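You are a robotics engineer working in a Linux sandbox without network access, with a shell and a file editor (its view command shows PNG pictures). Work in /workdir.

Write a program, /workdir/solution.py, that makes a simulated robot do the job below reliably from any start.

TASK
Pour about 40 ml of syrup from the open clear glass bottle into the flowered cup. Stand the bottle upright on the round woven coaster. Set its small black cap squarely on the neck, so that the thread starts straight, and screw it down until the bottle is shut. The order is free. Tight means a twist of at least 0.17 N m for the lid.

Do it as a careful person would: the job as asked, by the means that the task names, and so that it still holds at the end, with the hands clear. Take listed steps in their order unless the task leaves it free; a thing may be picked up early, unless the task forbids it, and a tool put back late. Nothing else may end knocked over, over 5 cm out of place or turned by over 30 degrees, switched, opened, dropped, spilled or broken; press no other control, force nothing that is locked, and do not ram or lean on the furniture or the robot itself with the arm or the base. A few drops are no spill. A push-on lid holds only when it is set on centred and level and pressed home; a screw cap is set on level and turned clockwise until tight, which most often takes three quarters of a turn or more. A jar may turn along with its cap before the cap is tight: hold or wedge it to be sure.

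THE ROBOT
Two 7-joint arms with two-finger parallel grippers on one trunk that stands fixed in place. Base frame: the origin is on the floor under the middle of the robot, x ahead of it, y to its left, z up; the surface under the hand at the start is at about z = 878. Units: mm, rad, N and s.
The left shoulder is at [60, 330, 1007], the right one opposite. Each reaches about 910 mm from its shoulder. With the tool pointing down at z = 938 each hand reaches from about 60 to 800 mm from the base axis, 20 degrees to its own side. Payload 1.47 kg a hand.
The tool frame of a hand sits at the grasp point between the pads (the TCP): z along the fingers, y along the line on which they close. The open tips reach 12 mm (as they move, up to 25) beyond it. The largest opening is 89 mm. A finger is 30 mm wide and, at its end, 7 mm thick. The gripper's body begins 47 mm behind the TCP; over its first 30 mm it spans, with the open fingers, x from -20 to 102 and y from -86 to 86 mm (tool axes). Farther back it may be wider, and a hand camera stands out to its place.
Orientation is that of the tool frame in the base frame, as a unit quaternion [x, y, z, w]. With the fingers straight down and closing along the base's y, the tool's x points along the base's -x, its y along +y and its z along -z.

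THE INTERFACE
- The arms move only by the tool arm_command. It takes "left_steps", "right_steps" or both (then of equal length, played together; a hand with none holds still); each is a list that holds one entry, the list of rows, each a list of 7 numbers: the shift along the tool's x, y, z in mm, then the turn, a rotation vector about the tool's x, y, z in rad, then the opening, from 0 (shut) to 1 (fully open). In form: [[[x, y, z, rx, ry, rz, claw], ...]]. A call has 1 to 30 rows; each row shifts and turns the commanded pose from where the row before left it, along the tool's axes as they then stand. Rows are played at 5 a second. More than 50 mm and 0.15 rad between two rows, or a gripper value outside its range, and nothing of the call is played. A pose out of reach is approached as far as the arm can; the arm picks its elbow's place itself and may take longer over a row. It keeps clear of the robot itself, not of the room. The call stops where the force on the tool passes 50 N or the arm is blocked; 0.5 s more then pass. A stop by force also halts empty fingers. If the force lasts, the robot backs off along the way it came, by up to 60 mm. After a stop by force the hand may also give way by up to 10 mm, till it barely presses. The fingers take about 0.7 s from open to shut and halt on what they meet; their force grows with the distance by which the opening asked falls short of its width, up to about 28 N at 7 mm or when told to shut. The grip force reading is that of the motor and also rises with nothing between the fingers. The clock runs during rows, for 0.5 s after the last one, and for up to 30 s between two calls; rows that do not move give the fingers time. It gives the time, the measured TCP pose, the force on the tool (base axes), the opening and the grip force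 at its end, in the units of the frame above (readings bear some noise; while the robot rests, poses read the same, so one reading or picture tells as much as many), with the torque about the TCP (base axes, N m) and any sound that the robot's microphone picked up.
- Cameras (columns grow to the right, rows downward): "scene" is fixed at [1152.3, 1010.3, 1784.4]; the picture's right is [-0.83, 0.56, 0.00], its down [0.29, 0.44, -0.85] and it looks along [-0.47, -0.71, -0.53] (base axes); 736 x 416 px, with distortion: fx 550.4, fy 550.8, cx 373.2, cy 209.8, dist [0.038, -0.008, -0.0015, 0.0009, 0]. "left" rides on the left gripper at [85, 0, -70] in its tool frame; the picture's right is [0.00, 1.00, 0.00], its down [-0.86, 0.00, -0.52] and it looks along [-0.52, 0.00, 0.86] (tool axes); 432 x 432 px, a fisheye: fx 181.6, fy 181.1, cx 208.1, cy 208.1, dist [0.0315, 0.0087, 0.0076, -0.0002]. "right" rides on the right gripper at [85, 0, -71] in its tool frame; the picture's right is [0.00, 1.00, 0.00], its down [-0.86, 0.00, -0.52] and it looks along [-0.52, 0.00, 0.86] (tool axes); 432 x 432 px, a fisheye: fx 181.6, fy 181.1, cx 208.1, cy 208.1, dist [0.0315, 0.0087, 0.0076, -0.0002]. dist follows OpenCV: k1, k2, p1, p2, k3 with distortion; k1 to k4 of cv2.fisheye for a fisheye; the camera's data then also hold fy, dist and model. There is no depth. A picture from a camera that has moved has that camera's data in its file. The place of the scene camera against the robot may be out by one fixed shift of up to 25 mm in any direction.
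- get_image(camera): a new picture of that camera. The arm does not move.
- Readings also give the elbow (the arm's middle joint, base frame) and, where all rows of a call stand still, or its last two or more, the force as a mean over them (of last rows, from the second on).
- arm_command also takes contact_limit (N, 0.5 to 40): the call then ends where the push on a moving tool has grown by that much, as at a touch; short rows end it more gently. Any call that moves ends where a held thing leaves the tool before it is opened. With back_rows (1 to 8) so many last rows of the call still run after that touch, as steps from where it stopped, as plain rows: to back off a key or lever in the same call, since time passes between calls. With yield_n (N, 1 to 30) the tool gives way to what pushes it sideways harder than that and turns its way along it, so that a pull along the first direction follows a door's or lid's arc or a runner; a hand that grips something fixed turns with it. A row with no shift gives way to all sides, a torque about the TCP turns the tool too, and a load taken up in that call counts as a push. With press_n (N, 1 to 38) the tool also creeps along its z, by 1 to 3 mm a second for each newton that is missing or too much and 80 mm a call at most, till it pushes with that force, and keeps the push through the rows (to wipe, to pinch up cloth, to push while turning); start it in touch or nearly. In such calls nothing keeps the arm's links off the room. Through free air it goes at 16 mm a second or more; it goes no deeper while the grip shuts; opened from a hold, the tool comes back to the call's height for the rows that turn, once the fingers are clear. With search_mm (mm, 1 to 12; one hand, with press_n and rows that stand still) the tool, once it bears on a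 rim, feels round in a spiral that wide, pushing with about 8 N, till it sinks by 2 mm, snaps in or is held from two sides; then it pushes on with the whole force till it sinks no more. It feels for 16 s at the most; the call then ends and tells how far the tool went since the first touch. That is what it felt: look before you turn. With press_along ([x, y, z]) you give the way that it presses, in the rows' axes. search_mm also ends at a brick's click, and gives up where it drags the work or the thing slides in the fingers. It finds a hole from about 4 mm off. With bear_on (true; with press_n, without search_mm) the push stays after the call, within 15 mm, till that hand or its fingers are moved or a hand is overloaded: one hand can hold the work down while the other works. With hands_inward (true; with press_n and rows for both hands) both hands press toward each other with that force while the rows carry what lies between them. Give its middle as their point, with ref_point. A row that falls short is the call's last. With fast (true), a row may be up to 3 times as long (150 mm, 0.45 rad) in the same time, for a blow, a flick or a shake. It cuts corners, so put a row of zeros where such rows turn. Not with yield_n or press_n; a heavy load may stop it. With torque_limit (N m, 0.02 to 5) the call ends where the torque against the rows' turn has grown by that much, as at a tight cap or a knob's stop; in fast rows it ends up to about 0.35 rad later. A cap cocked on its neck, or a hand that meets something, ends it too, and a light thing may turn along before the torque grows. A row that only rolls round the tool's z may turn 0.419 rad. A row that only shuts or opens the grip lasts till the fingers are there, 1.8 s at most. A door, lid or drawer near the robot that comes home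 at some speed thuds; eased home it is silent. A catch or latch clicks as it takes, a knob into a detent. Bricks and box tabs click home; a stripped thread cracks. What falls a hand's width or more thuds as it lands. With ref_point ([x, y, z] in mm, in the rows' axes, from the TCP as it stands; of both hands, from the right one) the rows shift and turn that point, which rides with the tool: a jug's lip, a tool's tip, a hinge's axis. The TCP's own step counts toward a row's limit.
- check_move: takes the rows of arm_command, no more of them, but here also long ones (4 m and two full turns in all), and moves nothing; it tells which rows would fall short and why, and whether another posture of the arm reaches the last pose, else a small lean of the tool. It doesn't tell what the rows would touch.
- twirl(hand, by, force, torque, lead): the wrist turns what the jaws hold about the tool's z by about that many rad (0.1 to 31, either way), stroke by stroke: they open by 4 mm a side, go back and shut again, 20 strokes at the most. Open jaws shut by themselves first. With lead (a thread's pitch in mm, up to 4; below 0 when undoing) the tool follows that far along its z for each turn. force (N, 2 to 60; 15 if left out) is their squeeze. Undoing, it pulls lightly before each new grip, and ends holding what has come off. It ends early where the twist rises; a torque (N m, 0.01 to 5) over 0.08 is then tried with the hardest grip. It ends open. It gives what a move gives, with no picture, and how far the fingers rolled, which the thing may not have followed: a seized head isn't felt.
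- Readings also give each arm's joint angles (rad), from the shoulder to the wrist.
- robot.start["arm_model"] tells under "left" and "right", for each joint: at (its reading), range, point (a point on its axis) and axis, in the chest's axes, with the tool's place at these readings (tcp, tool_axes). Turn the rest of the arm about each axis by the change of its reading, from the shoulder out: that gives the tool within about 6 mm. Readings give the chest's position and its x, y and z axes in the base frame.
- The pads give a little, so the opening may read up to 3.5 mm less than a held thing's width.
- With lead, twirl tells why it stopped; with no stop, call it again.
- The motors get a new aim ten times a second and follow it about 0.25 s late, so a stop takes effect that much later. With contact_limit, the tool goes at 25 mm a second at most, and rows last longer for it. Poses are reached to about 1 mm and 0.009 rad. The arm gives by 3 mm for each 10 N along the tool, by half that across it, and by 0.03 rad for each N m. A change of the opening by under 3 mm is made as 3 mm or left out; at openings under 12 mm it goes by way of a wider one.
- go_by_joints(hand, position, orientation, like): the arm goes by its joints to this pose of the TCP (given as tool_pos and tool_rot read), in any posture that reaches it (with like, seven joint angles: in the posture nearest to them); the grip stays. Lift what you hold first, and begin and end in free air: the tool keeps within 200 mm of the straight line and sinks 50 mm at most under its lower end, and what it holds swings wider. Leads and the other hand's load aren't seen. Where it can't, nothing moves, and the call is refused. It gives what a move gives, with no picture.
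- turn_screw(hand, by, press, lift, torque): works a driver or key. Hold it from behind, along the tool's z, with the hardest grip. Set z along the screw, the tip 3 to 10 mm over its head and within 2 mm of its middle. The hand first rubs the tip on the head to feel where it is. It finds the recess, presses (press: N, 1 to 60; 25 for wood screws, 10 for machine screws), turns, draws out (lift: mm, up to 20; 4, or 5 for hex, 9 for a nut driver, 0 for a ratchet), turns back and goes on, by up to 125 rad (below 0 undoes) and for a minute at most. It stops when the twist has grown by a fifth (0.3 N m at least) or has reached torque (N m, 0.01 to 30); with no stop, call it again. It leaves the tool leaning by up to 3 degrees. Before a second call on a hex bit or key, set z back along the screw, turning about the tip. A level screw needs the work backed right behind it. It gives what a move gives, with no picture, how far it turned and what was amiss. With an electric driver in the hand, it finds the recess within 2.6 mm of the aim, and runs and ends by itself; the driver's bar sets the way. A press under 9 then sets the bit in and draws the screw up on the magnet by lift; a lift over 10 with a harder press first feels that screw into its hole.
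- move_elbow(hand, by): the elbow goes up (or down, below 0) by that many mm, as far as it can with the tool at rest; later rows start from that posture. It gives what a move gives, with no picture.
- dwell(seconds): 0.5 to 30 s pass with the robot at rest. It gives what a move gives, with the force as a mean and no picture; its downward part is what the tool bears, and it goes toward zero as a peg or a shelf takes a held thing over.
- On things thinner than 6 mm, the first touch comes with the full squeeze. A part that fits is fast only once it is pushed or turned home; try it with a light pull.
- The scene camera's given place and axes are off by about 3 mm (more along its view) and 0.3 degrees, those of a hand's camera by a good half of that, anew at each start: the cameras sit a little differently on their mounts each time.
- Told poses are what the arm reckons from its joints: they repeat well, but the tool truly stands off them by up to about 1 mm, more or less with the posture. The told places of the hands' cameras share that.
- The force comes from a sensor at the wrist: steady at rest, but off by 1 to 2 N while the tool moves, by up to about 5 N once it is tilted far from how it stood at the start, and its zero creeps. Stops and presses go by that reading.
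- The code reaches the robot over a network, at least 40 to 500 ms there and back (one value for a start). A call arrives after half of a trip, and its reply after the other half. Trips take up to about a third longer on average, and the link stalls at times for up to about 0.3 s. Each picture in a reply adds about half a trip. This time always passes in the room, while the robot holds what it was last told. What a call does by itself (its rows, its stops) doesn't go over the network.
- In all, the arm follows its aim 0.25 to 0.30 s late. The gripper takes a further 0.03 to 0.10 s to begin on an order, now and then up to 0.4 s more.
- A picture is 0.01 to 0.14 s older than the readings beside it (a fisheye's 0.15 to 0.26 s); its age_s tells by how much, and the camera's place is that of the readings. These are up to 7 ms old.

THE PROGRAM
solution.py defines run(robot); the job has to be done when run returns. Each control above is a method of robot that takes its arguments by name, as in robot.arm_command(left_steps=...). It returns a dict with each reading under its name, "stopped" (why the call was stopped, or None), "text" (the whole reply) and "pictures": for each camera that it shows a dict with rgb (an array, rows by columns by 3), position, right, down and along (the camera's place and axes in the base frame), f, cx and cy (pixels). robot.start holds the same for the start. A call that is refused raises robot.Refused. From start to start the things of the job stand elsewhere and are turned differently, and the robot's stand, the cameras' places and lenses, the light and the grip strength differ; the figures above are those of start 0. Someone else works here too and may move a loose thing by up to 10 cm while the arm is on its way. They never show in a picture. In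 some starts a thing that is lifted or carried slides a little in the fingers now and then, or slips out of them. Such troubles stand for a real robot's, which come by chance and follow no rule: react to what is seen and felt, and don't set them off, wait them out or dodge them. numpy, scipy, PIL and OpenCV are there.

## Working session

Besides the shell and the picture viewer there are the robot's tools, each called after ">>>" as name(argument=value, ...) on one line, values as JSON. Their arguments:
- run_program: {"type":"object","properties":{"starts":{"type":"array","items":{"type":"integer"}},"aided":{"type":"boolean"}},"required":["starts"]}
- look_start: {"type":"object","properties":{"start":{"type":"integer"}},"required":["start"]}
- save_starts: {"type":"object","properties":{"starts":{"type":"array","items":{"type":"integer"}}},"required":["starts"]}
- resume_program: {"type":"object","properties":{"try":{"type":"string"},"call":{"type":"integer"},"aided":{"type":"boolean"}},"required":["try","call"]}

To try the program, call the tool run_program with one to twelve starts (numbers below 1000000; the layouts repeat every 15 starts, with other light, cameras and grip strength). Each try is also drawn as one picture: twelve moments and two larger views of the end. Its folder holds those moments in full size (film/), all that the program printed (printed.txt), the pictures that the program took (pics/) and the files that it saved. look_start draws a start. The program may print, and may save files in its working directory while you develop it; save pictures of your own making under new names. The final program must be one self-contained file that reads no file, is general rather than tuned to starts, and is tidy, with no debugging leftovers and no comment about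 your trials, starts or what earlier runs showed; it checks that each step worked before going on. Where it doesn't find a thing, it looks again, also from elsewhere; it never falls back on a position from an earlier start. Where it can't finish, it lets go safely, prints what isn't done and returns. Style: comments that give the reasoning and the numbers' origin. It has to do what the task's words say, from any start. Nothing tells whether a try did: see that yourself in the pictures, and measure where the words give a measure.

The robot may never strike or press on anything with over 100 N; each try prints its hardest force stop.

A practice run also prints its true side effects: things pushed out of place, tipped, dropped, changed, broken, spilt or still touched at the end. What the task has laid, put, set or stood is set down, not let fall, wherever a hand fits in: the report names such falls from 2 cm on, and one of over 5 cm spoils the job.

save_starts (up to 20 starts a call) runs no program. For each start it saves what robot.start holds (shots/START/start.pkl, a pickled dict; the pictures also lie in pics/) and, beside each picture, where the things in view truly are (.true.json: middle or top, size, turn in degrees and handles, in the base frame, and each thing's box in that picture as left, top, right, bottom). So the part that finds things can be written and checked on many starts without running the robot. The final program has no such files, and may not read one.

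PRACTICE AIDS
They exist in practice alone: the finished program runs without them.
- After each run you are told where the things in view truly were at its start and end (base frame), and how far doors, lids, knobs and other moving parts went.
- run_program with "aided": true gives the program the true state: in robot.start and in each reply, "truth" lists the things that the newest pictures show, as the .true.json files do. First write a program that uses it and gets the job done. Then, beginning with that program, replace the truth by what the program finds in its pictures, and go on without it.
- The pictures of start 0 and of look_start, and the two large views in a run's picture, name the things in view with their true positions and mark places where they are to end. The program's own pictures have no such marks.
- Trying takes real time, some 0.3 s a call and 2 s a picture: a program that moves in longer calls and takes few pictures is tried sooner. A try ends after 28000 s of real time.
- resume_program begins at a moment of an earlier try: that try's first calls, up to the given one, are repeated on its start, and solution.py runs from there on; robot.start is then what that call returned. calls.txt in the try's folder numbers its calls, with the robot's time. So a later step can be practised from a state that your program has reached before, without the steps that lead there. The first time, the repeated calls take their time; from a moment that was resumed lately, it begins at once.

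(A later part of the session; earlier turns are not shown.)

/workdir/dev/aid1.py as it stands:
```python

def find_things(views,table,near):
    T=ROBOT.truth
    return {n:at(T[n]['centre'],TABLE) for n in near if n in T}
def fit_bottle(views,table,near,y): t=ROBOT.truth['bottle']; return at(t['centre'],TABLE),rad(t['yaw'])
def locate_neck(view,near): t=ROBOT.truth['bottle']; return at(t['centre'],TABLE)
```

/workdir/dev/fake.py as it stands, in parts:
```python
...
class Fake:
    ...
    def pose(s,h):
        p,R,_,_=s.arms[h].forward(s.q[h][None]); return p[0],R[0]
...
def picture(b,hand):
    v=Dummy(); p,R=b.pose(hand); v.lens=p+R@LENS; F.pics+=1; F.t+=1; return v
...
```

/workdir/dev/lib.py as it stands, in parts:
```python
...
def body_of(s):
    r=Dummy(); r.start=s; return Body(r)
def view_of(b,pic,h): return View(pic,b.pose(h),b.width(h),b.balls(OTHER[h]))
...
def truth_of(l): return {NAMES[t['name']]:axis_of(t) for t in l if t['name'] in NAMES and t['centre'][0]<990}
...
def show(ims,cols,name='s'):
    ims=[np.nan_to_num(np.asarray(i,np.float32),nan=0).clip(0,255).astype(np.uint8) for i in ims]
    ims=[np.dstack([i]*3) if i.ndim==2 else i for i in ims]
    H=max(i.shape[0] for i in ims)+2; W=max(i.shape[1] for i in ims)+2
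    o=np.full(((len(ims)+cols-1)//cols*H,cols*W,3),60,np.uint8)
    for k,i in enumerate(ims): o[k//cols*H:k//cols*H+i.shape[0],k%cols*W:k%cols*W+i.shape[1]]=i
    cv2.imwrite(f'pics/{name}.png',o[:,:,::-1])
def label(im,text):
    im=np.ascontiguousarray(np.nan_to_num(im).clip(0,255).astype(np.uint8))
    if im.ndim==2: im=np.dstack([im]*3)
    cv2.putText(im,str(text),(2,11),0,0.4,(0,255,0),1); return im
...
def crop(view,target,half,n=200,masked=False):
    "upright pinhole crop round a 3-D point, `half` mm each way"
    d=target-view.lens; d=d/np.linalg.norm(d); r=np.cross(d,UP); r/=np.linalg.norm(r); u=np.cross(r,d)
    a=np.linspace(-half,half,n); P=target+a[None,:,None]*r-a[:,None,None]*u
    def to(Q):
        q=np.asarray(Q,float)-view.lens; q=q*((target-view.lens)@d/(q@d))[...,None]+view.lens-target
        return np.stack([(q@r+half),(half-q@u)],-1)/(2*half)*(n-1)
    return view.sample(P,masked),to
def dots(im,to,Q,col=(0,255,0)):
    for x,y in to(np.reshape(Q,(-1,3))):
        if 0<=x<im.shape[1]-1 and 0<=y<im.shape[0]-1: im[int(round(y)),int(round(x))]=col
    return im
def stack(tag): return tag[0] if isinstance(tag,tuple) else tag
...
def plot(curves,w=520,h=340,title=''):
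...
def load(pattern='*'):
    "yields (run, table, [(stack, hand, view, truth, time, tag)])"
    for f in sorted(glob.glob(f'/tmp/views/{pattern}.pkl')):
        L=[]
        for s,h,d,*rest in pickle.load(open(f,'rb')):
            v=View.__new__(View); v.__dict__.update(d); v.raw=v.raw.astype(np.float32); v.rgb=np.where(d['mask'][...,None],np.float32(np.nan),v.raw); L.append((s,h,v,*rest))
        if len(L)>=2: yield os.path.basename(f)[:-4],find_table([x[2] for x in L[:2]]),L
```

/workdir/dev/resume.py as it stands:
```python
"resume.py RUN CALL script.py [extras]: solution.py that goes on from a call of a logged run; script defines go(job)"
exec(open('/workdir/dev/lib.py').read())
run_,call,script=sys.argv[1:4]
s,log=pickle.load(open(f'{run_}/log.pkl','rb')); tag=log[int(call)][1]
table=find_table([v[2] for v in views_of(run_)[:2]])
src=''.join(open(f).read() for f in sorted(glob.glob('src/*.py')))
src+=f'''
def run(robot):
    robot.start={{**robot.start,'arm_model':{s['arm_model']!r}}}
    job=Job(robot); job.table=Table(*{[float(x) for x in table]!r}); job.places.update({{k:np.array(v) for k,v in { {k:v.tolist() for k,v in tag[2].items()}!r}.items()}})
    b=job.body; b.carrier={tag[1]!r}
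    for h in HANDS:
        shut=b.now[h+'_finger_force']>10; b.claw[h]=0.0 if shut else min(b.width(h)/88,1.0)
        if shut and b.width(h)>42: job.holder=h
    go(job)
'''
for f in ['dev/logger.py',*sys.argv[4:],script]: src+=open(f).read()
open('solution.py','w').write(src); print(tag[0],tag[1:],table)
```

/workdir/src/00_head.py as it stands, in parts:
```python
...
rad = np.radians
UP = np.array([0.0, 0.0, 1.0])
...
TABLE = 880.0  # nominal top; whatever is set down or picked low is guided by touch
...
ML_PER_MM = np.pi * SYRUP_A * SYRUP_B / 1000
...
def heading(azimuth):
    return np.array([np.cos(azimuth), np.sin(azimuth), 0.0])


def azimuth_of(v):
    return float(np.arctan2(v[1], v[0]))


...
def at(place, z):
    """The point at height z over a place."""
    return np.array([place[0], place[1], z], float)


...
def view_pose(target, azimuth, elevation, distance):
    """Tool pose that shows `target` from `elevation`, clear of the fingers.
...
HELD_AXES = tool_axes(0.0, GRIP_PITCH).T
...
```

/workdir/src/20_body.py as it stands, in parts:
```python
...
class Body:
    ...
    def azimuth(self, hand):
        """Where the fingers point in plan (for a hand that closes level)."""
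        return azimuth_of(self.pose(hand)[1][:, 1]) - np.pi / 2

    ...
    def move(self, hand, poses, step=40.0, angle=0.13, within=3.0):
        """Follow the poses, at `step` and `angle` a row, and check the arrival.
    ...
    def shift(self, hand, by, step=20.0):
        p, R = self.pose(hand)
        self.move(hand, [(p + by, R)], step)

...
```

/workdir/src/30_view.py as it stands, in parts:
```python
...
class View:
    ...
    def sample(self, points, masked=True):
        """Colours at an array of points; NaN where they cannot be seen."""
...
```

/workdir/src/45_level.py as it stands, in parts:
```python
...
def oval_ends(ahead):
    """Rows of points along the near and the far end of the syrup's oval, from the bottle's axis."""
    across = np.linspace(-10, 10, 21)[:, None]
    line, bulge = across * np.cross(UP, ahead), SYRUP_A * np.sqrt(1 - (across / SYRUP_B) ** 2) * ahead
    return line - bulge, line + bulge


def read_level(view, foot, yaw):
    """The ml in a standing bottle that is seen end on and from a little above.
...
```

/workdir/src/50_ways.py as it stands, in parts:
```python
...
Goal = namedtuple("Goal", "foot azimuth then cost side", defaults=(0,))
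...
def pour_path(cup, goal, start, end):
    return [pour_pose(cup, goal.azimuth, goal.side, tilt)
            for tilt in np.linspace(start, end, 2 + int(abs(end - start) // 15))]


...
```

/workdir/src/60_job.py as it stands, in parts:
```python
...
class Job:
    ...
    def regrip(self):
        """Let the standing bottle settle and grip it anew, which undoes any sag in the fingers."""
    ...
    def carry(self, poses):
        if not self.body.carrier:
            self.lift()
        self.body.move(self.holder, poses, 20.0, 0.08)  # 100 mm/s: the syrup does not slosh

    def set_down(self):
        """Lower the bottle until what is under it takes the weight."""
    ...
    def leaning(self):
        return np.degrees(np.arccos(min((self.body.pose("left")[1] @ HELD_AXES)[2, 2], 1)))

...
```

View /workdir/pics/s.png

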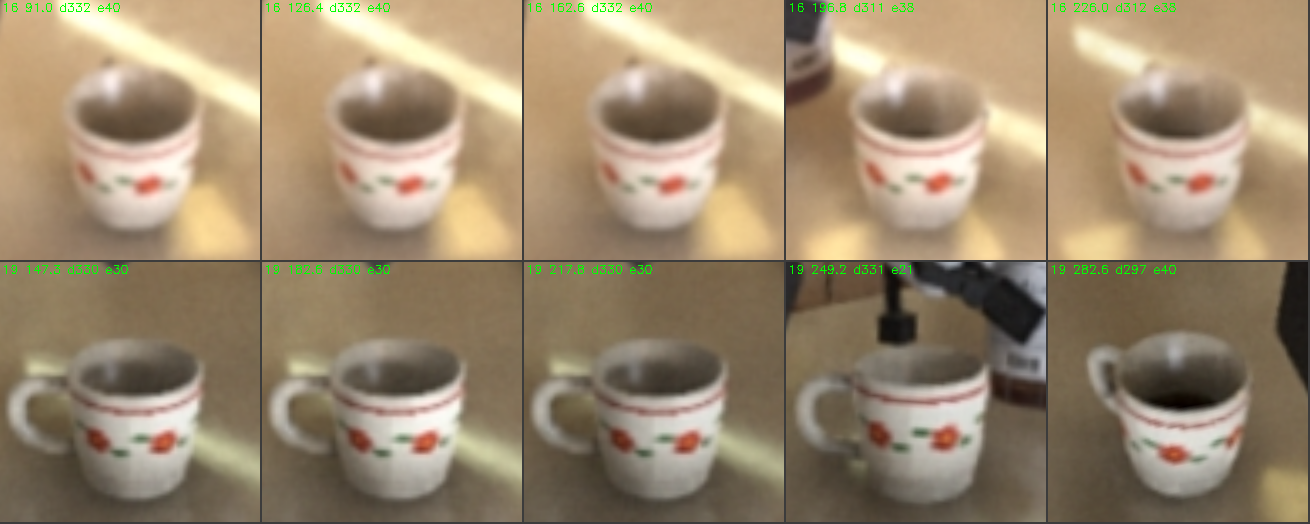

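```bash
cd /workdir && cat > /tmp/t.py <<'E'
exec(open('/workdir/dev/lib.py').read())
ims=[];pl=[]
for run,table,L in load('018*'):
    C=[]
    for s,h,v,T,t,tag in L:
        if 'pour>regrip' in s:
            f=at(T['bottle']['centre'],TABLE); yaw=rad(T['bottle']['yaw']); ml=read_level(v,f,yaw)
            im,to=crop(v,f+25*UP,50,320); im=255*(np.nan_to_num(im)/255)**0.6
            ahead=heading(yaw)*np.sign(heading(yaw)@(f-v.lens)); near,far=oval_ends(ahead)
            dots(im,to,f+far+(3+ml/ML_PER_MM)*UP); dots(im,to,f+near+3*UP)
            ims.append(label(im,f'{run[-2:]} {t} {ml:.1f}'))
            d=np.arange(5,65,.25); C.append((d,v.sample(f+3*UP+far+d[:,None,None]*UP).mean(axis=(1,2))))
    pl.append(plot(C,640,320))
show(ims,4); show(pl,2,'s2')
E
python3 /tmp/t.py
```

```text
(no output)
```

View /workdir/pics/s.png

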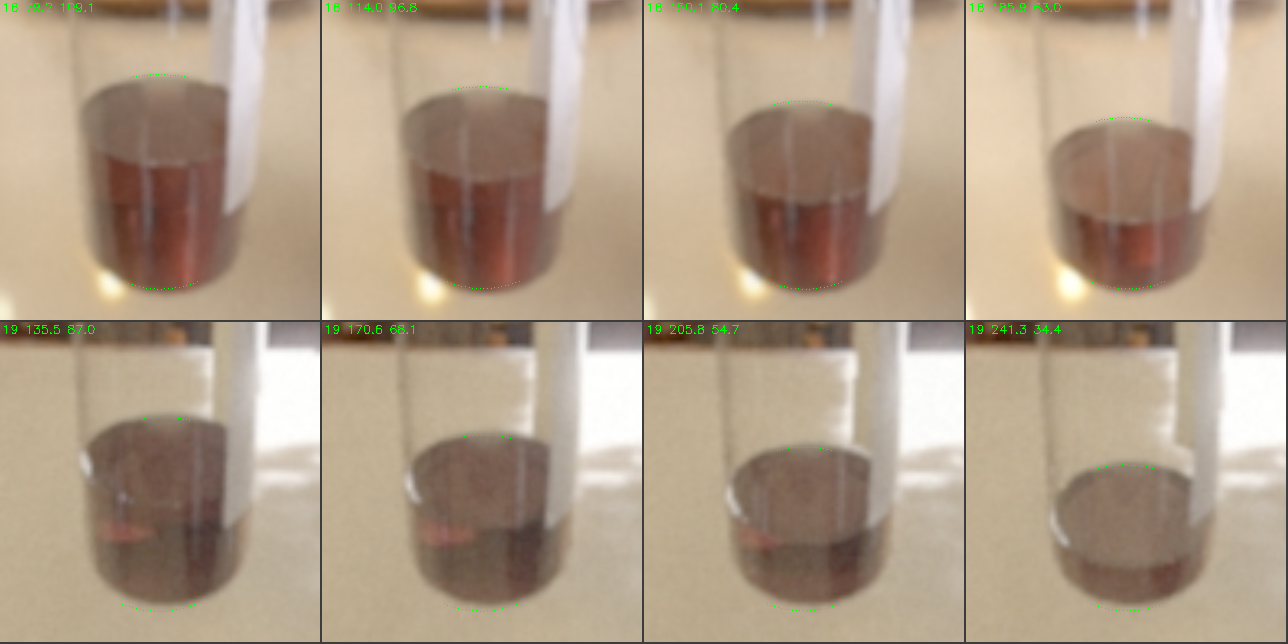

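```bash
cd /workdir && cat > dev/x1.py <<'E'

def go(job):
    b=job.body; cup=job.places['cup']; az=b.azimuth('left')
    az=azimuth_of(b.pose('left')[1][:,2]); az=rad(-9.5)
    goal=Goal(None,az,[],0,-1)
    b.move('left',pour_path(cup,goal,75,88),10.,.04)
    p,R=view_pose(cup+20*UP,rad(75),rad(58),270)
    b.move('right',[(p,R)])
    last=88
    for tilt,n in ((94.75,18),(96.5,16),(98,14)):
        b.move('left',pour_path(cup,goal,last,tilt),10.,.04); last=tilt
        print(tilt,job.leaning(),b.now['time'])
        for i in range(n):
            b.picture('right')
    b.move('left',pour_path(cup,goal,last,85),10.,.08)
    for i in range(4): b.picture('right')
    b.shift('right',np.array([-60,-80,40.]))
    job.carry(pour_path(cup,goal,85,0)); job.set_down(); job.regrip()
    print(read_level(job.views[-1],job.places['bottle'],job.yaw))
E
python3 dev/resume.py runs/018_start16 58 dev/x1.py dev/aid1.py
```

```text
pour>pulse>observe>picture ('left', {'cup': array([ 674.38, -120.35,  880.  ]), 'cap': array([ 580., -200.,  880.]), 'coaster': array([415., 110., 880.]), 'tray': array([1172.,  -48.,  880.])}) Table(near=np.float64(372.0), right=np.float64(-368.0), left=np.float64(272.0))
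```

>>> resume_program(try="018_start16", call=58, aided=true)

```text
start 16: the program ran to its end; ended at 198 s after 119 calls; force stops 0; side effects: syrup bottle is still touched; picture: runs/019_start16/film.png
truly, at the start (base frame, mm): syrup bottle middle [497.0, -187.0, 971.0], turned -42.0 degrees; floral cup middle [685.0, -104.0, 914.0], turned 57.0 degrees; woven coaster middle [415.0, 110.0, 883.0], turned -76.0 degrees
truly, at the end (base frame, mm): syrup bottle middle [701.0, 27.0, 972.0], turned -9.0 degrees; floral cup middle [685.0, -104.0, 914.0], turned 57.0 degrees; woven coaster middle [415.0, 110.0, 883.0], turned -76.0 degrees; lid middle [580.0, -200.0, 891.0], turned -90.0 degrees; salt mill middle [1070.0, -78.0, 976.0], turned -90.0 degrees; cinnamon shaker middle [1088.0, -19.0, 952.0], turned -90.0 degrees; salt mill top middle [1070.0, -78.0, 1078.0], turned to 0.0 degrees (shut 0.0, open 360.0); barley coffee jar middle [1135.0, 38.0, 985.0], turned -55.0 degrees
truly, parts that move: salt mill top turns from 0 (shut) to 360 (open) degrees: 0 at the start, 0 to 0 on the way, 0 at the end
94.75 94.38479566008304 96.1
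96.5 96.64421527319101 124.2
98 97.93576403989543 149.3
97.86804489865462
calls 119 time 197.9
```

```bash
cd /workdir && cat > /tmp/t.py <<'E'
exec(open('/workdir/dev/lib.py').read())
import pickle
s,log=pickle.load(open('runs/019_start16/log.pkl','rb'))
s0,_=pickle.load(open('runs/018_start16/log.pkl','rb'))
b=body_of({**s,'arm_model':s0['arm_model']}); ims=[]
for n,tag,kw,r in log:
    if 'left_tool_pos' in r: b.now=r
    if n=='get_image' and kw['camera']=='right':
        v=view_of(b,r['pictures']['right'],'right'); im,to=crop(v,np.array([674.,-120,950]),60,150)
        tilt=np.degrees(np.arccos((b.pose('left')[1]@HELD_AXES)[2,2]))
        ims.append(label(im,f"{b.now['time']} {tilt:.1f}"))
show(ims,9)
E
python3 /tmp/t.py
```

```text
(no output)
```

View /workdir/pics/s.png

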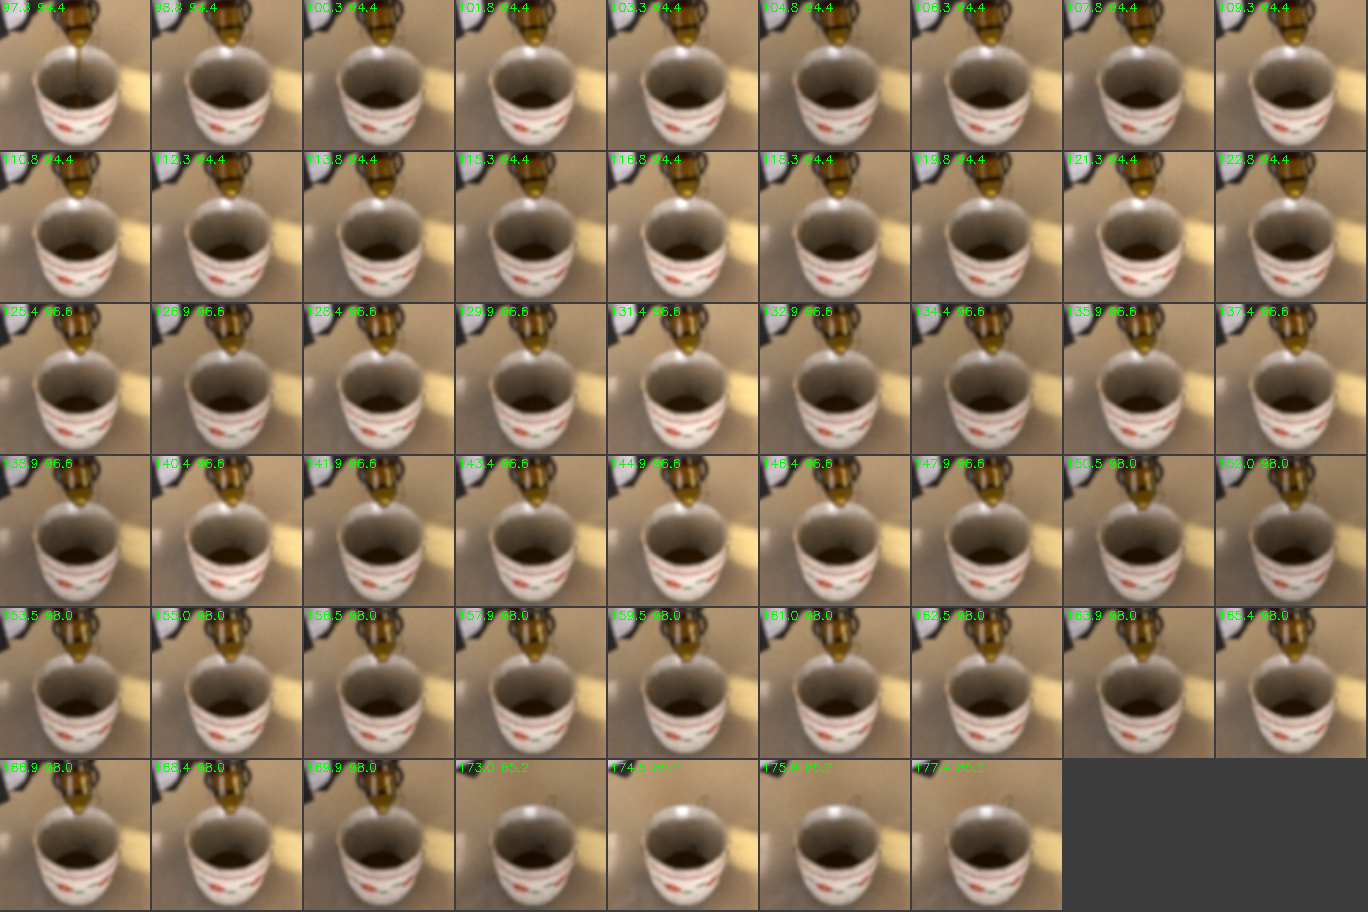

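```bash
cd /workdir && for r in runs/004* runs/008* runs/010* runs/011* runs/012* runs/013* runs/014* runs/015* runs/016*; do echo == $r; grep -v "^  [0-9]" $r/printed.txt | cut -c1-170 | head -32; done; cat dev/e3.py | head -50
```

```text
== runs/004_start6
t=6.1 joints right at [ 300.1 -560.2 1250. ] q [-1.19 -0.32  0.3   1.5   0.1   1.94  2.27] like None None
t=10.6 joints left at [ 423.   -93.3 1079.6] q [ 1.69 -0.12 -0.66  2.05  2.32 -0.21  0.81] like [ 1.7  -0.12 -0.68  2.03  2.41 -0.21  0.71] None
t=13.4 left at [ 490.6 -180.7  970.3] err [-0.32 -0.64  0.3 ] rot [ 0.11  0.14 -0.03] q [ 1.02  0.37 -0.1   1.74  2.68  0.02  0.51] F [0.4, 2.5, -0.9] w 88.8
grip left 0 52.4 28.0 [0.3, 2.6, -0.6] None
    table 21.2 [0.39, 2.69, -0.67] 52.4
t=22.7 left at [ 491.8 -180.   995.4] err [0.88 0.06 0.4 ] rot [-0.15  0.03 -0.43] q [ 0.93  0.34  0.01  1.72  2.58 -0.04  0.57] F [0.6, 2.7, -3.3] w 52.4
    air 25.5 [0.38, 2.6, -3.73] 52.4
every row is in reach
t=32.4 left at [773.5 288.4 995.2] err [-2.78  1.18  0.2 ] rot [-0.02 -0.43  0.28] q [-0.2   0.75 -0.02  1.19  1.13  1.28  1.3 ] F [1.5, 2.1, -3.9] w 52.4
    up 35.2 [1.16, 2.51, -3.83] 52.4
t=38.9 joints right at [ 668.8   97.4 1050.1] q [ 0.67  0.89 -0.4   0.64  0.62  1.37  2.29] like [ 0.68  0.91 -0.46  0.61  0.67  1.39  2.28] None
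t=44.0 left at [759.4 266.6 969. ] err [ 0.25 -0.2  -0.4 ] rot [-0.15  0.33 -0.29] q [ 0.05  0.45  0.15  1.72  1.76  0.01 -0.3 ] F [-0.9, 2.4, -3.3] w 52.1
    ref 47.8 [-0.49, 2.18, -3.38] 52.1
t=50.2 left at [759.3 267.5 975. ] err [-0.11  0.39  0.39] rot [0.16 0.08 0.08] q [ 0.25  0.45 -0.09  1.66  2.25  0.03 -0.79] F [-0.8, 2.2, -3.6] w 52.1
    82 51.9 [-0.67, 2.24, -3.51] 52.1
    82 54.0 [-0.66, 2.25, -3.51] 52.1
    82 55.7 [-0.67, 2.25, -3.51] 52.1
    82 57.5 [-0.68, 2.24, -3.51] 52.1
t=58.9 left at [759.3 267.  968.8] err [ 0.15  0.2  -0.6 ] rot [ 0.07 -0.14  0.05] q [-0.02  0.46  0.24  1.69  1.85 -0.03 -0.42] F [-0.9, 2.5, -3.9] w 52.1
    ref 62.6 [-0.48, 2.02, -3.39] 52.1
poured N 82 -0.01
t=64.5 left at [759.7 266.2 977.6] err [ 0.45 -0.72  0.76] rot [ 0.01  0.02 -0.08] q [ 0.32  0.46 -0.18  1.65  2.41  0.05 -0.96] F [-0.7, 2.3, -3.6] w 52.1
    85 66.2 [-0.68, 2.28, -3.44] 52.1
    85 68.3 [-0.69, 2.27, -3.43] 52.1
    85 70.0 [-0.69, 2.27, -3.43] 52.1
    85 71.8 [-0.69, 2.25, -3.43] 52.1
t=73.2 left at [758.8 267.2 969.1] err [-0.35  0.4  -0.3 ] rot [-0.32 -0.05  0.12] q [-0.12  0.47  0.36  1.68  1.87 -0.07 -0.47] F [-0.2, 1.9, -3.6] w 52.1
    ref 76.9 [-0.57, 1.96, -3.38] 52.1
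poured N 85 0.0
t=78.7 left at [758.9 267.2 978.5] err [-0.14  0.52  0.19] rot [0.05 0.18 0.  ] q [ 0.36  0.46 -0.23  1.65  2.52  0.06 -1.08] F [-0.8, 2.0, -3.5] w 52.1
    87 80.4 [-0.74, 2.22, -3.59] 52.1
    87 82.5 [-0.76, 2.24, -3.58] 52.1
== runs/008_start0
Traceback (most recent call last):
  File "solution.py", line 502, in run
    b.go_to_one_of(h,[view_pose(bot+UP*30,az+s*rad(o),rad(e),330) for e in els for o in offs]); b.picture(h)
    ~~~~~~~~~~~~~~^^^^^^^^^^^^^^^^^^^^^^^^^^^^^^^^^^^^^^^^^^^^^^^^^^^^^^^^^^^^^^^^^^^^^^^^^^^^
  File "solution.py", line 452, in go_to_one_of
    plan = self.begin(sorted(plans, key=lambda plan: plan.cost))
  File "solution.py", line 379, in begin
    raise Setback("no clear way for the arm")
<run_path>.Setback: no clear way for the arm
== runs/008_start1
== runs/008_start2
Traceback (most recent call last):
  File "solution.py", line 502, in run
    b.go_to_one_of(h,[view_pose(bot+UP*30,az+s*rad(o),rad(e),330) for e in els for o in offs]); b.picture(h)
    ~~~~~~~~~~~~~~^^^^^^^^^^^^^^^^^^^^^^^^^^^^^^^^^^^^^^^^^^^^^^^^^^^^^^^^^^^^^^^^^^^^^^^^^^^^
  File "solution.py", line 452, in go_to_one_of
    plan = self.begin(sorted(plans, key=lambda plan: plan.cost))
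  File "solution.py", line 379, in begin
    raise Setback("no clear way for the arm")
<run_path>.Setback: no clear way for the arm
== runs/010_start1
gauge 52.0 {'name': 'syrup bottle', 'centre': [711.0, 48.0, 972.0], 'size': [75.0, 52.0, 183.0], 'yaw': -4.0, 'tilt': 0, 'foot_top_z': [880.0, 1063.0]}
flow 98.0 [-2.22, -2.2, -2.2, -2.21] 87 [703.0, -7.0, 1006.0]
gauge 51.7 {'name': 'syrup bottle', 'centre': [712.0, 46.0, 971.0], 'size': [75.0, 52.0, 183.0], 'yaw': -1.0, 'tilt': 0, 'foot_top_z': [880.0, 1063.0]}
flow 133.0 [-2.05, -2.03, -2.05, -2.05] 89 [703.0, -6.0, 1003.0]
gauge 51.7 {'name': 'syrup bottle', 'centre': [712.0, 45.0, 972.0], 'size': [75.0, 52.0, 183.0], 'yaw': 1.0, 'tilt': 0, 'foot_top_z': [880.0, 1063.0]}
flow 167.0 [-2.23, -2.2, -2.16, -2.21] 90 [702.0, -3.0, 1003.0]
gauge 51.7 {'name': 'syrup bottle', 'centre': [713.0, 47.0, 971.0], 'size': [75.0, 52.0, 183.0], 'yaw': 1.0, 'tilt': 0, 'foot_top_z': [880.0, 1063.0]}
flow 202.3 [-2.06, -2.01, -1.99, -2.01] 92 [703.0, -8.0, 1002.0]
gauge 51.7 {'name': 'syrup bottle', 'centre': [713.0, 46.0, 972.0], 'size': [75.0, 52.0, 183.0], 'yaw': 2.0, 'tilt': 0, 'foot_top_z': [880.0, 1063.0]}
flow 239.2 [-2.51, -2.5, -2.49, -2.49] 94 [697.0, -5.0, 1002.0]
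gauge 51.7 {'name': 'syrup bottle', 'centre': [708.0, 46.0, 971.0], 'size': [75.0, 52.0, 183.0], 'yaw': 1.0, 'tilt': 0, 'foot_top_z': [880.0, 1063.0]}
flow 273.6 [-2.23, -2.15, -2.1, -2.08] 95 [702.0, -9.0, 1001.0]
gauge 51.7 {'name': 'syrup bottle', 'centre': [713.0, 46.0, 972.0], 'size': [75.0, 52.0, 183.0], 'yaw': 1.0, 'tilt': 0, 'foot_top_z': [880.0, 1063.0]}
held cap [ 0.   0.  26.5] [ 0.   -1.89 22.99] {'name': 'lid', 'centre': [580.0, -198.0, 954.0], 'size': [36.0, 36.0, 22.0], 'yaw': -90.0, 'tilt': 0, 'foot_top_z': [942.0,
held cap [ 0.    0.   22.99] [-0.3  -1.36 23.51] {'name': 'lid', 'centre': [449.0, -95.0, 1107.0], 'size': [36.0, 36.0, 22.0], 'yaw': -90.0, 'tilt': 0, 'foot_top_z': [109
neck [449. -96. 880.] {'name': 'syrup bottle', 'centre': [450.0, -95.0, 972.0], 'size': [75.0, 52.0, 183.0], 'yaw': -26.0, 'tilt': 0, 'foot_top_z': [880.0, 1063.0]}
held cap [ 0.    0.   22.99] [-0.8  -0.85 23.5 ] {'name': 'lid', 'centre': [449.0, -94.0, 1084.0], 'size': [36.0, 36.0, 22.0], 'yaw': -90.0, 'tilt': 0, 'foot_top_z': [107
neck [449. -96. 880.] {'name': 'syrup bottle', 'centre': [450.0, -95.0, 972.0], 'size': [75.0, 52.0, 183.0], 'yaw': -26.0, 'tilt': 0, 'foot_top_z': [880.0, 1063.0]}
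Setback: the right hand did not arrive (out of reach).
Setback: the cap cannot be reached with the bottle here.
Setback: no clear way for the arm.
Setback: no clear way for the arm.
Setback: no clear way for the arm.
Setback: no clear way for the arm.
Traceback (most recent call last):
  File "solution.py", line 1172, in run
    try: _run(robot)
         ~~~~^^^^^^^
  File "solution.py", line 1143, in run
    job.attempt(step)
    ~~~~~~~~~~~^^^^^^
  File "solution.py", line 1136, in attempt
== runs/010_start13
gauge 51.5 {'name': 'syrup bottle', 'centre': [650.0, 101.0, 972.0], 'size': [75.0, 52.0, 183.0], 'yaw': 40.0, 'tilt': 0, 'foot_top_z': [880.0, 1063.0]}
flow 101.5 [-11.49, -11.5, -11.5, -11.5] 87 [626.0, 140.0, 1005.0]
gauge 51.5 {'name': 'syrup bottle', 'centre': [652.0, 102.0, 971.0], 'size': [75.0, 52.0, 183.0], 'yaw': 40.0, 'tilt': 0, 'foot_top_z': [880.0, 1063.0]}
flow 135.5 [-11.52, -11.51, -11.51, -11.52] 89 [624.0, 147.0, 1002.0]
gauge 51.5 {'name': 'syrup bottle', 'centre': [650.0, 100.0, 972.0], 'size': [75.0, 52.0, 183.0], 'yaw': 40.0, 'tilt': 0, 'foot_top_z': [880.0, 1063.0]}
flow 170.8 [-12.01, -12.0, -12.01, -12.01] 91 [643.0, 115.0, 1002.0]
gauge 51.5 {'name': 'syrup bottle', 'centre': [652.0, 102.0, 971.0], 'size': [75.0, 52.0, 183.0], 'yaw': 41.0, 'tilt': 0, 'foot_top_z': [880.0, 1063.0]}
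flow 202.0 [-12.01, -12.02, -11.99, -11.98] 91 [622.0, 148.0, 1001.0]
gauge 51.5 {'name': 'syrup bottle', 'centre': [651.0, 102.0, 971.0], 'size': [75.0, 52.0, 183.0], 'yaw': 40.0, 'tilt': 0, 'foot_top_z': [880.0, 1063.0]}
flow 237.7 [-11.95, -11.94, -11.95, -11.95] 94 [643.0, 117.0, 1003.0]
gauge 51.5 {'name': 'syrup bottle', 'centre': [651.0, 104.0, 971.0], 'size': [75.0, 52.0, 183.0], 'yaw': 41.0, 'tilt': 0, 'foot_top_z': [880.0, 1063.0]}
flow 269.2 [-11.97, -11.95, -11.93, -11.92] 94 [642.0, 120.0, 1004.0]
gauge 51.5 {'name': 'syrup bottle', 'centre': [653.0, 104.0, 971.0], 'size': [75.0, 52.0, 183.0], 'yaw': 41.0, 'tilt': 0, 'foot_top_z': [880.0, 1063.0]}
held cap [ 0.   0.  26.5] [ 0.64  0.55 25.4 ] {'name': 'lid', 'centre': [580.0, -151.0, 951.0], 'size': [36.0, 36.0, 22.0], 'yaw': -91.0, 'tilt': 0, 'foot_top_z': [940.0,
held cap [ 0.   0.  26.5] [ 0.99 -0.44 22.7 ] {'name': 'lid', 'centre': [446.0, -56.0, 1108.0], 'size': [36.0, 36.0, 22.0], 'yaw': -87.0, 'tilt': 0, 'foot_top_z': [1097.0
neck [445. -55. 880.] {'name': 'syrup bottle', 'centre': [445.0, -55.0, 971.0], 'size': [75.0, 52.0, 183.0], 'yaw': -31.0, 'tilt': 0, 'foot_top_z': [880.0, 1063.0]}
held cap [ 0.   0.  22.7] [ 1.03 -0.3  23.1 ] {'name': 'lid', 'centre': [446.0, -56.0, 1084.0], 'size': [36.0, 36.0, 22.0], 'yaw': -87.0, 'tilt': 0, 'foot_top_z': [1073.0
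neck [445. -55. 880.] {'name': 'syrup bottle', 'centre': [445.0, -55.0, 971.0], 'size': [75.0, 52.0, 183.0], 'yaw': -31.0, 'tilt': 0, 'foot_top_z': [880.0, 1063.0]}
calls 234 time 430.7
== runs/011_start13
156.8 971.2 [-3. -0.  4.] 0 51.8 0.0 None
157.7 984.4 [-3.  0.  5.] 1 51.5 27.8 None
158.7 999.9 [-3. -0.  5.] 1 51.5 28.3 None
159.6 1003.7 [-3.  0.  5.] 4 51.5 28.3 None
160.6 1007.1 [-4. -0.  4.] 8 51.5 28.0 None
161.5 1011.0 [-3. -0.  6.] 12 51.5 27.6 None
162.4 1014.6 [-3. -1.  5.] 16 51.5 28.2 None
163.4 1018.6 [-3.  0.  5.] 21 51.5 28.3 None
164.3 1022.2 [-3. -1.  5.] 25 51.5 28.1 None
165.2 1025.9 [-3. -0.  5.] 29 51.5 28.1 None
166.2 1029.3 [-4. -0.  5.] 33 51.5 27.7 None
167.1 1033.2 [-4. -0.  5.] 37 51.5 28.2 None
168.1 1035.4 [-3. -1.  5.] 41 51.5 27.6 None
169.3 1037.0 [-3. -0.  5.] 46 51.5 27.9 None
170.4 1039.9 [-3.  0.  5.] 50 51.5 28.2 None
171.3 1040.0 [-3. -0.  5.] 54 51.5 27.8 None
172.3 1039.9 [-3.  0.  5.] 58 51.5 27.8 None
173.2 1039.9 [-3.  0.  5.] 62 51.5 27.9 None
174.2 1039.3 [-3. -1.  5.] 66 51.5 27.6 None
175.2 1040.3 [-3. -0.  4.] 70 51.5 28.2 None
176.1 1040.2 [-3.  0.  5.] 75 51.5 28.4 None
== runs/012_start1
91 91.19 91 100.1 [-1.88, -1.87, -1.87, -1.88, -1.88, -1.88] [-0.06, 0.14, 0.08]
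93 92.83 93 109.7 [-2.14, -2.16, -2.2, -2.22, -2.28, -2.29] [-0.05, 0.1, 0.06]
93.5 93.33 93 119.3 [-2.48, -2.48, -2.5, -2.54, -2.51, -2.5] [-0.03, 0.06, 0.05]
94 94.17 94 134.9 [-2.47, -2.48, -2.51, -2.49, -2.48, -2.46, -2.44, -2.46, -2.47, -2.52] [-0.02, 0.06, 0.05]
94.5 94.75 95 145.9 [-2.52, -2.54, -2.52, -2.51, -2.5, -2.47] [-0.03, 0.06, 0.01]
95 94.71 95 161.3 [-2.39, -2.39, -2.36, -2.38, -2.37, -2.36, -2.36, -2.32, -2.3, -2.27] [-0.03, 0.09, 0.01]
95.5 95.33 95 170.9 [-2.09, -2.05, -2.08, -2.11, -2.13, -2.1] [-0.04, 0.12, 0.11]
96 96.24 96 186.2 [-2.41, -2.4, -2.39, -2.42, -2.42, -2.37, -2.37, -2.39, -2.4, -2.42] [-0.03, 0.06, 0.04]
97 97.01 97 197.1 [-2.34, -2.16, -2.13, -2.15, -2.12, -2.09] [-0.01, 0.07, 0.03]
98 97.65 98 212.3 [-2.1, -2.0, -2.01, -2.01, -2.02, -2.02, -2.01, -2.0, -2.03, -2.0] [0.0, 0.06, 0.05]
99 99.36 99 221.9 [-1.89, -1.91, -1.9, -1.89, -1.89, -1.9] [-0.02, 0.07, 0.05]
100 99.99 100 231.6 [-1.93, -1.95, -1.97, -1.99, -1.98, -1.98] [-0.01, 0.07, 0.0]
calls 116 time 252.7
== runs/013_start1
Traceback (most recent call last):
  File "solution.py", line 1200, in run
    try: _run(robot)
         ~~~~^^^^^^^
  File "solution.py", line 1173, in run
    go(job)
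    ~~^^^^^
  File "solution.py", line 1260, in go
    job.regrip(); print('   level',read_level(job.views[-1],job.places['bottle'],job.yaw))
    ~~~~~~~~~~^^
  File "solution.py", line 825, in regrip
    self.close_in("left", azimuth, 2)
    ~~~~~~~~~~~~~^^^^^^^^^^^^^^^^^^^^
  File "solution.py", line 799, in close_in
    body, expected = self.body, self.places["bottle"]
                                ~~~~~~~~~~~^^^^^^^^^^
KeyError: 'bottle'
calls 1 time 85.5
== runs/014_start1
   level 36.87412790314821
93 93.15 93 [690.0, -26.0, 1001.0] 103.9
   level 36.406080517991896
94 94.05 94 [690.0, -25.0, 1001.0] 136.0
   level 34.490358977547295
95 94.93 95 [692.0, -26.0, 1001.0] 169.6
   level 31.5011870927227
96.5 96.64 89 [704.0, 29.0, 1006.0] 203.3
Traceback (most recent call last):
  File "solution.py", line 1200, in run
    try: _run(robot)
         ~~~~^^^^^^^
  File "solution.py", line 1173, in run
    go(job)
    ~~^^^^^
  File "solution.py", line 1260, in go
    b.move('left',pour_path(cup,goal,tilt,DRY_TILT),10.0,0.08); job.carry(pour_path(cup,goal,DRY_TILT,0)); job.set_down()
                                                                ~~~~~~~~~^^^^^^^^^^^^^^^^^^^^^^^^^^^^^^^^
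  File "solution.py", line 837, in carry
    self.body.move(self.holder, poses, 20.0, 0.08)  # 100 mm/s: the syrup does not slosh
    ~~~~~~~~~~~~~~^^^^^^^^^^^^^^^^^^^^^^^^^^^^^^^^
  File "solution.py", line 443, in move
    raise Setback(f"the {hand} hand did not arrive ({stopped or 'out of reach'})")
<run_path>.Setback: the left hand did not arrive (out of reach)
calls 51 time 210.1
== runs/015_start1
   level 194.88065251237128
   sag 0.8 true -0.4
95 94.78 95 [690.0, -33.0, 1001.0] 106.8
   level 194.43402016889675
   sag 5.1 true 4.3
96.5 96.67 97 [687.0, -21.0, 1003.0] 139.9
   level 69.33280653303991
   sag 1.9 true 1.0
99 99.14 99 [689.0, -33.0, 1003.0] 175.1
   level 194.29088035821036
   sag 1.7 true 1.0
102 102.07 102 [690.0, -31.0, 1008.0] 209.0
   level 194.31548509311273
   sag 38.6 true 44.5
The bottle slid 39 mm in the fingers.
   sag 1.5 true 0.7
106 105.93 106 [690.0, -37.0, 1014.0] 254.2
   level 18.425282376941325
   sag 36.4 true 42.0
The bottle slid 36 mm in the fingers.
   sag 2.4 true 0.9
111 110.56 111 [686.0, -43.0, 1020.0] 305.3
   level 195.44905229372915
   sag 2.9 true 1.5
117 116.78 117 [688.0, -45.0, 1029.0] 343.3
   level 195.40173858289344
calls 140 time 366.2
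== runs/016_start1
   level 32.49626156387651
97.5 97.48 97 [798.0, -51.0, 1001.0] 108.4
   level 19.454585578601627
calls 24 time 131.4

def run(robot):
    b=Bot(robot)
    try:
        D=np.radians
        bt=truth(robot.start,'syrup bottle'); c=np.array(bt['centre']); az=D(bt['yaw'])
        cup=np.array(truth(robot.start,'floral cup')['centre'])
        h='left'; P=D(30); k=b.kin[h]
        R=side_rot(az,P); u=hv(az)
        g=np.array([c[0],c[1],970.])-5*u
        b.joints('right',np.array([300,-560,1250.]),side_rot(0,np.pi/2))
        pre=g-u*110+UP*30
        Q,ok=bik(k,pre+UP*80,R,[[0.9,0,0,2.14,2.82,0.03,0.32]],margin=0.2)
        b.joints(h,pre+UP*80,R,Q[0])
        b.move(h,[(pre,R),(g-u*60,R),(g,R)],step=20)
        b.grip(h,0); b.call('dwell',seconds=2); b.pic(h,'level')
        def weigh(tag,s=2):
            r=b.call('dwell',seconds=s); print('   ',tag,r['time'],r[h+'_mean force'],r[h+'_grip_width']); return r[h+'_mean force'][2]
        weigh('table')
        b.move(h,[(g+UP*25,R)],step=10); weigh('air'); b.pic(h,'level')
        ua=D(-130); phi=D(60)
        pp=lambda t: pour_pose(cup,ua,phi,D(t),P)
        print(b.call('check_move',left_steps=[b.rows(h,[pp(t) for t in range(0,106,15)],1000,1.5)])['text'])
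        b.move(h,[pp(0)],step=20,turn=0.08); weigh('up'); b.pic(h,'level')
        p,Rr=look_rot(np.array([cup[0]-60,cup[1]-190,1080.]),[cup[0],cup[1],940])
        Q=postures(b.kin['right'],p,Rr); b.joints('right',p,Rr,Q[np.abs(Q).max(1).argmin()])
        b.pic('right')
        b.move(h,[pp(t) for t in range(15,76,15)],step=20,turn=0.08)
        w0=weigh('ref',3); b.pic('right'); b.pic('scene'); b.pic(h)
        for t in (82,85,87,89,90,91,92,93,94,95,96,98,100,102,104):
            b.move(h,[pp(t)],step=20,turn=0.05)
            weigh(t,1); b.pic('right',t); weigh(t,1); weigh(t,1); weigh(t,1)
            b.move(h,[pp(75)],step=20,turn=0.08)
            w=weigh('ref',3)-w0; print('poured N',t,round(w,3))
            if w>0.5: break
        b.pic('right'); b.pic('scene'); b.pic(h)
        b.move(h,[pp(t) for t in range(60,-1,-15)],step=20,turn=0.08); weigh('up'); b.pic(h,'level'); b.pic('right')
    finally:
        b.save()
```

```bash
cd /workdir && cat > /tmp/t.py <<'E'
exec(open('/workdir/dev/lib.py').read())
s0,_=pickle.load(open('runs/010_start1/log.pkl','rb'))
for run in ('010_start1','010_start13','012_start1','014_start1','015_start1','016_start1'):
    s,log=pickle.load(open(f'runs/{run}/log.pkl','rb')); b=body_of({**s,'arm_model':s.get('arm_model',s0['arm_model'])}); T=truth_of(s.get('truth',[])); top=0; out=[]
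    for n,tag,kw,r in log:
        if 'left_tool_pos' in r: b.now=r
        T.update(truth_of(r.get('truth',[])))
        if b.now['left_finger_force']>15: top=max(top,np.degrees(np.arccos((b.pose('left')[1]@HELD_AXES)[2,2])))
        if n=='get_image' and kw['camera']=='left' and 'regrip' in stack(tag) and 'lift' not in stack(tag):
            v=view_of(b,r['pictures']['left'],'left'); out.append(f"{top:.2f}>{read_level(v,at(T['bottle']['centre'],TABLE),rad(T['bottle']['yaw'])):.1f}"); top=0
    print(run,*out)
s,log=pickle.load(open('runs/019_start16/log.pkl','rb'))
s0,_=pickle.load(open('runs/018_start16/log.pkl','rb'))
b=body_of({**s,'arm_model':s0['arm_model']}); ims=[]; k=0
for n,tag,kw,r in log:
    if 'left_tool_pos' in r: b.now=r
    if n=='get_image' and kw['camera']=='right':
        if k in (0,1,17,33,47,48):
            v=view_of(b,r['pictures']['right'],'right'); im,to=crop(v,np.array([680.,-80,1000]),75,420)
            ims.append(label(255*(np.nan_to_num(im)/255)**.7,f"{b.now['time']}"))
        k+=1
show(ims,3)
E
python3 /tmp/t.py
```

```text
010_start1 0.28>93.8 87.47>94.2 88.67>93.2 90.11>94.0 92.35>93.4 93.70>88.6 95.31>70.7 0.29>71.5
010_start13 0.22>88.2 87.06>87.3 89.19>88.7 90.51>88.1 91.49>87.9 93.78>84.8 94.66>82.9 0.44>83.9
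012_start1 100.09>60.3
014_start1 0.00>94.1 93.15>92.7 94.09>87.2 94.93>78.7
015_start1 0.00>94.1 94.86>85.9 96.81>64.8 99.14>42.7 102.07>20.4 106.00>17.4 110.69>25.0 116.78>19.9
016_start1 0.00>94.1 97.48>58.4
```

View /workdir/pics/s.png

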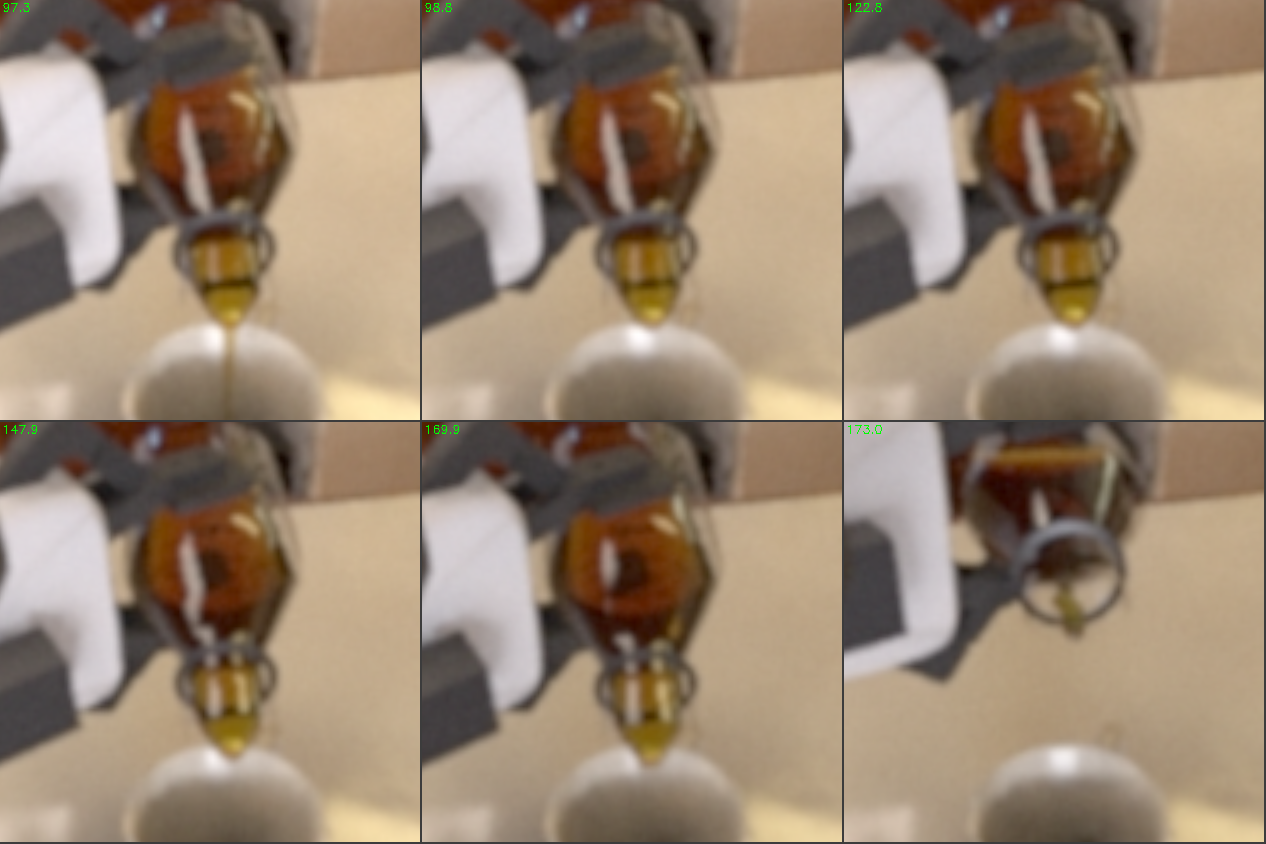

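```bash
cd /workdir && cat > /tmp/t.py <<'E'
exec(open('/workdir/dev/lib.py').read())
s0,_=pickle.load(open('runs/010_start1/log.pkl','rb'))
s,log=pickle.load(open('runs/012_start1/log.pkl','rb'))
b=body_of({**s,'arm_model':s0['arm_model']}); ims=[]; k=0
for n,tag,kw,r in log:
    if 'left_tool_pos' in r: b.now=r
    if n=='arm_command': print(b.now['time'],len(kw.get('left_steps',[[]])[0]),round(np.degrees(np.arccos((b.pose('left')[1]@HELD_AXES)[2,2])),2),end=' | ')
    if n=='get_image' and kw['camera']=='right':
        v=view_of(b,r['pictures']['right'],'right'); im,to=crop(v,np.array([680.,-100,965]),70,220)
        tilt=np.degrees(np.arccos((b.pose('left')[1]@HELD_AXES)[2,2]))
        ims.append(label(255*(np.nan_to_num(im)/255)**.7,f"{b.now['time']} {tilt:.1f}"))
show(ims,6)
E
python3 /tmp/t.py
```

```text
89.2 21 74.8 | 91.6 9 91.27 | 101.2 2 92.9 | 110.8 2 93.33 | 120.4 2 94.17 | 137.4 2 94.75 | 147.2 2 94.71 | 162.4 2 95.33 | 172.0 2 96.24 | 188.6 2 97.01 | 198.2 2 97.76 | 213.4 2 99.36 | 223.1 2 100.09 | 233.9 8 74.84 | 238.5 19 0.08 | 244.2 28 0.12 | 245.5 1 0.12 | 246.8 3 14.67 | 249.8 4 0.19 | 251.5 1 0.15 | 
```

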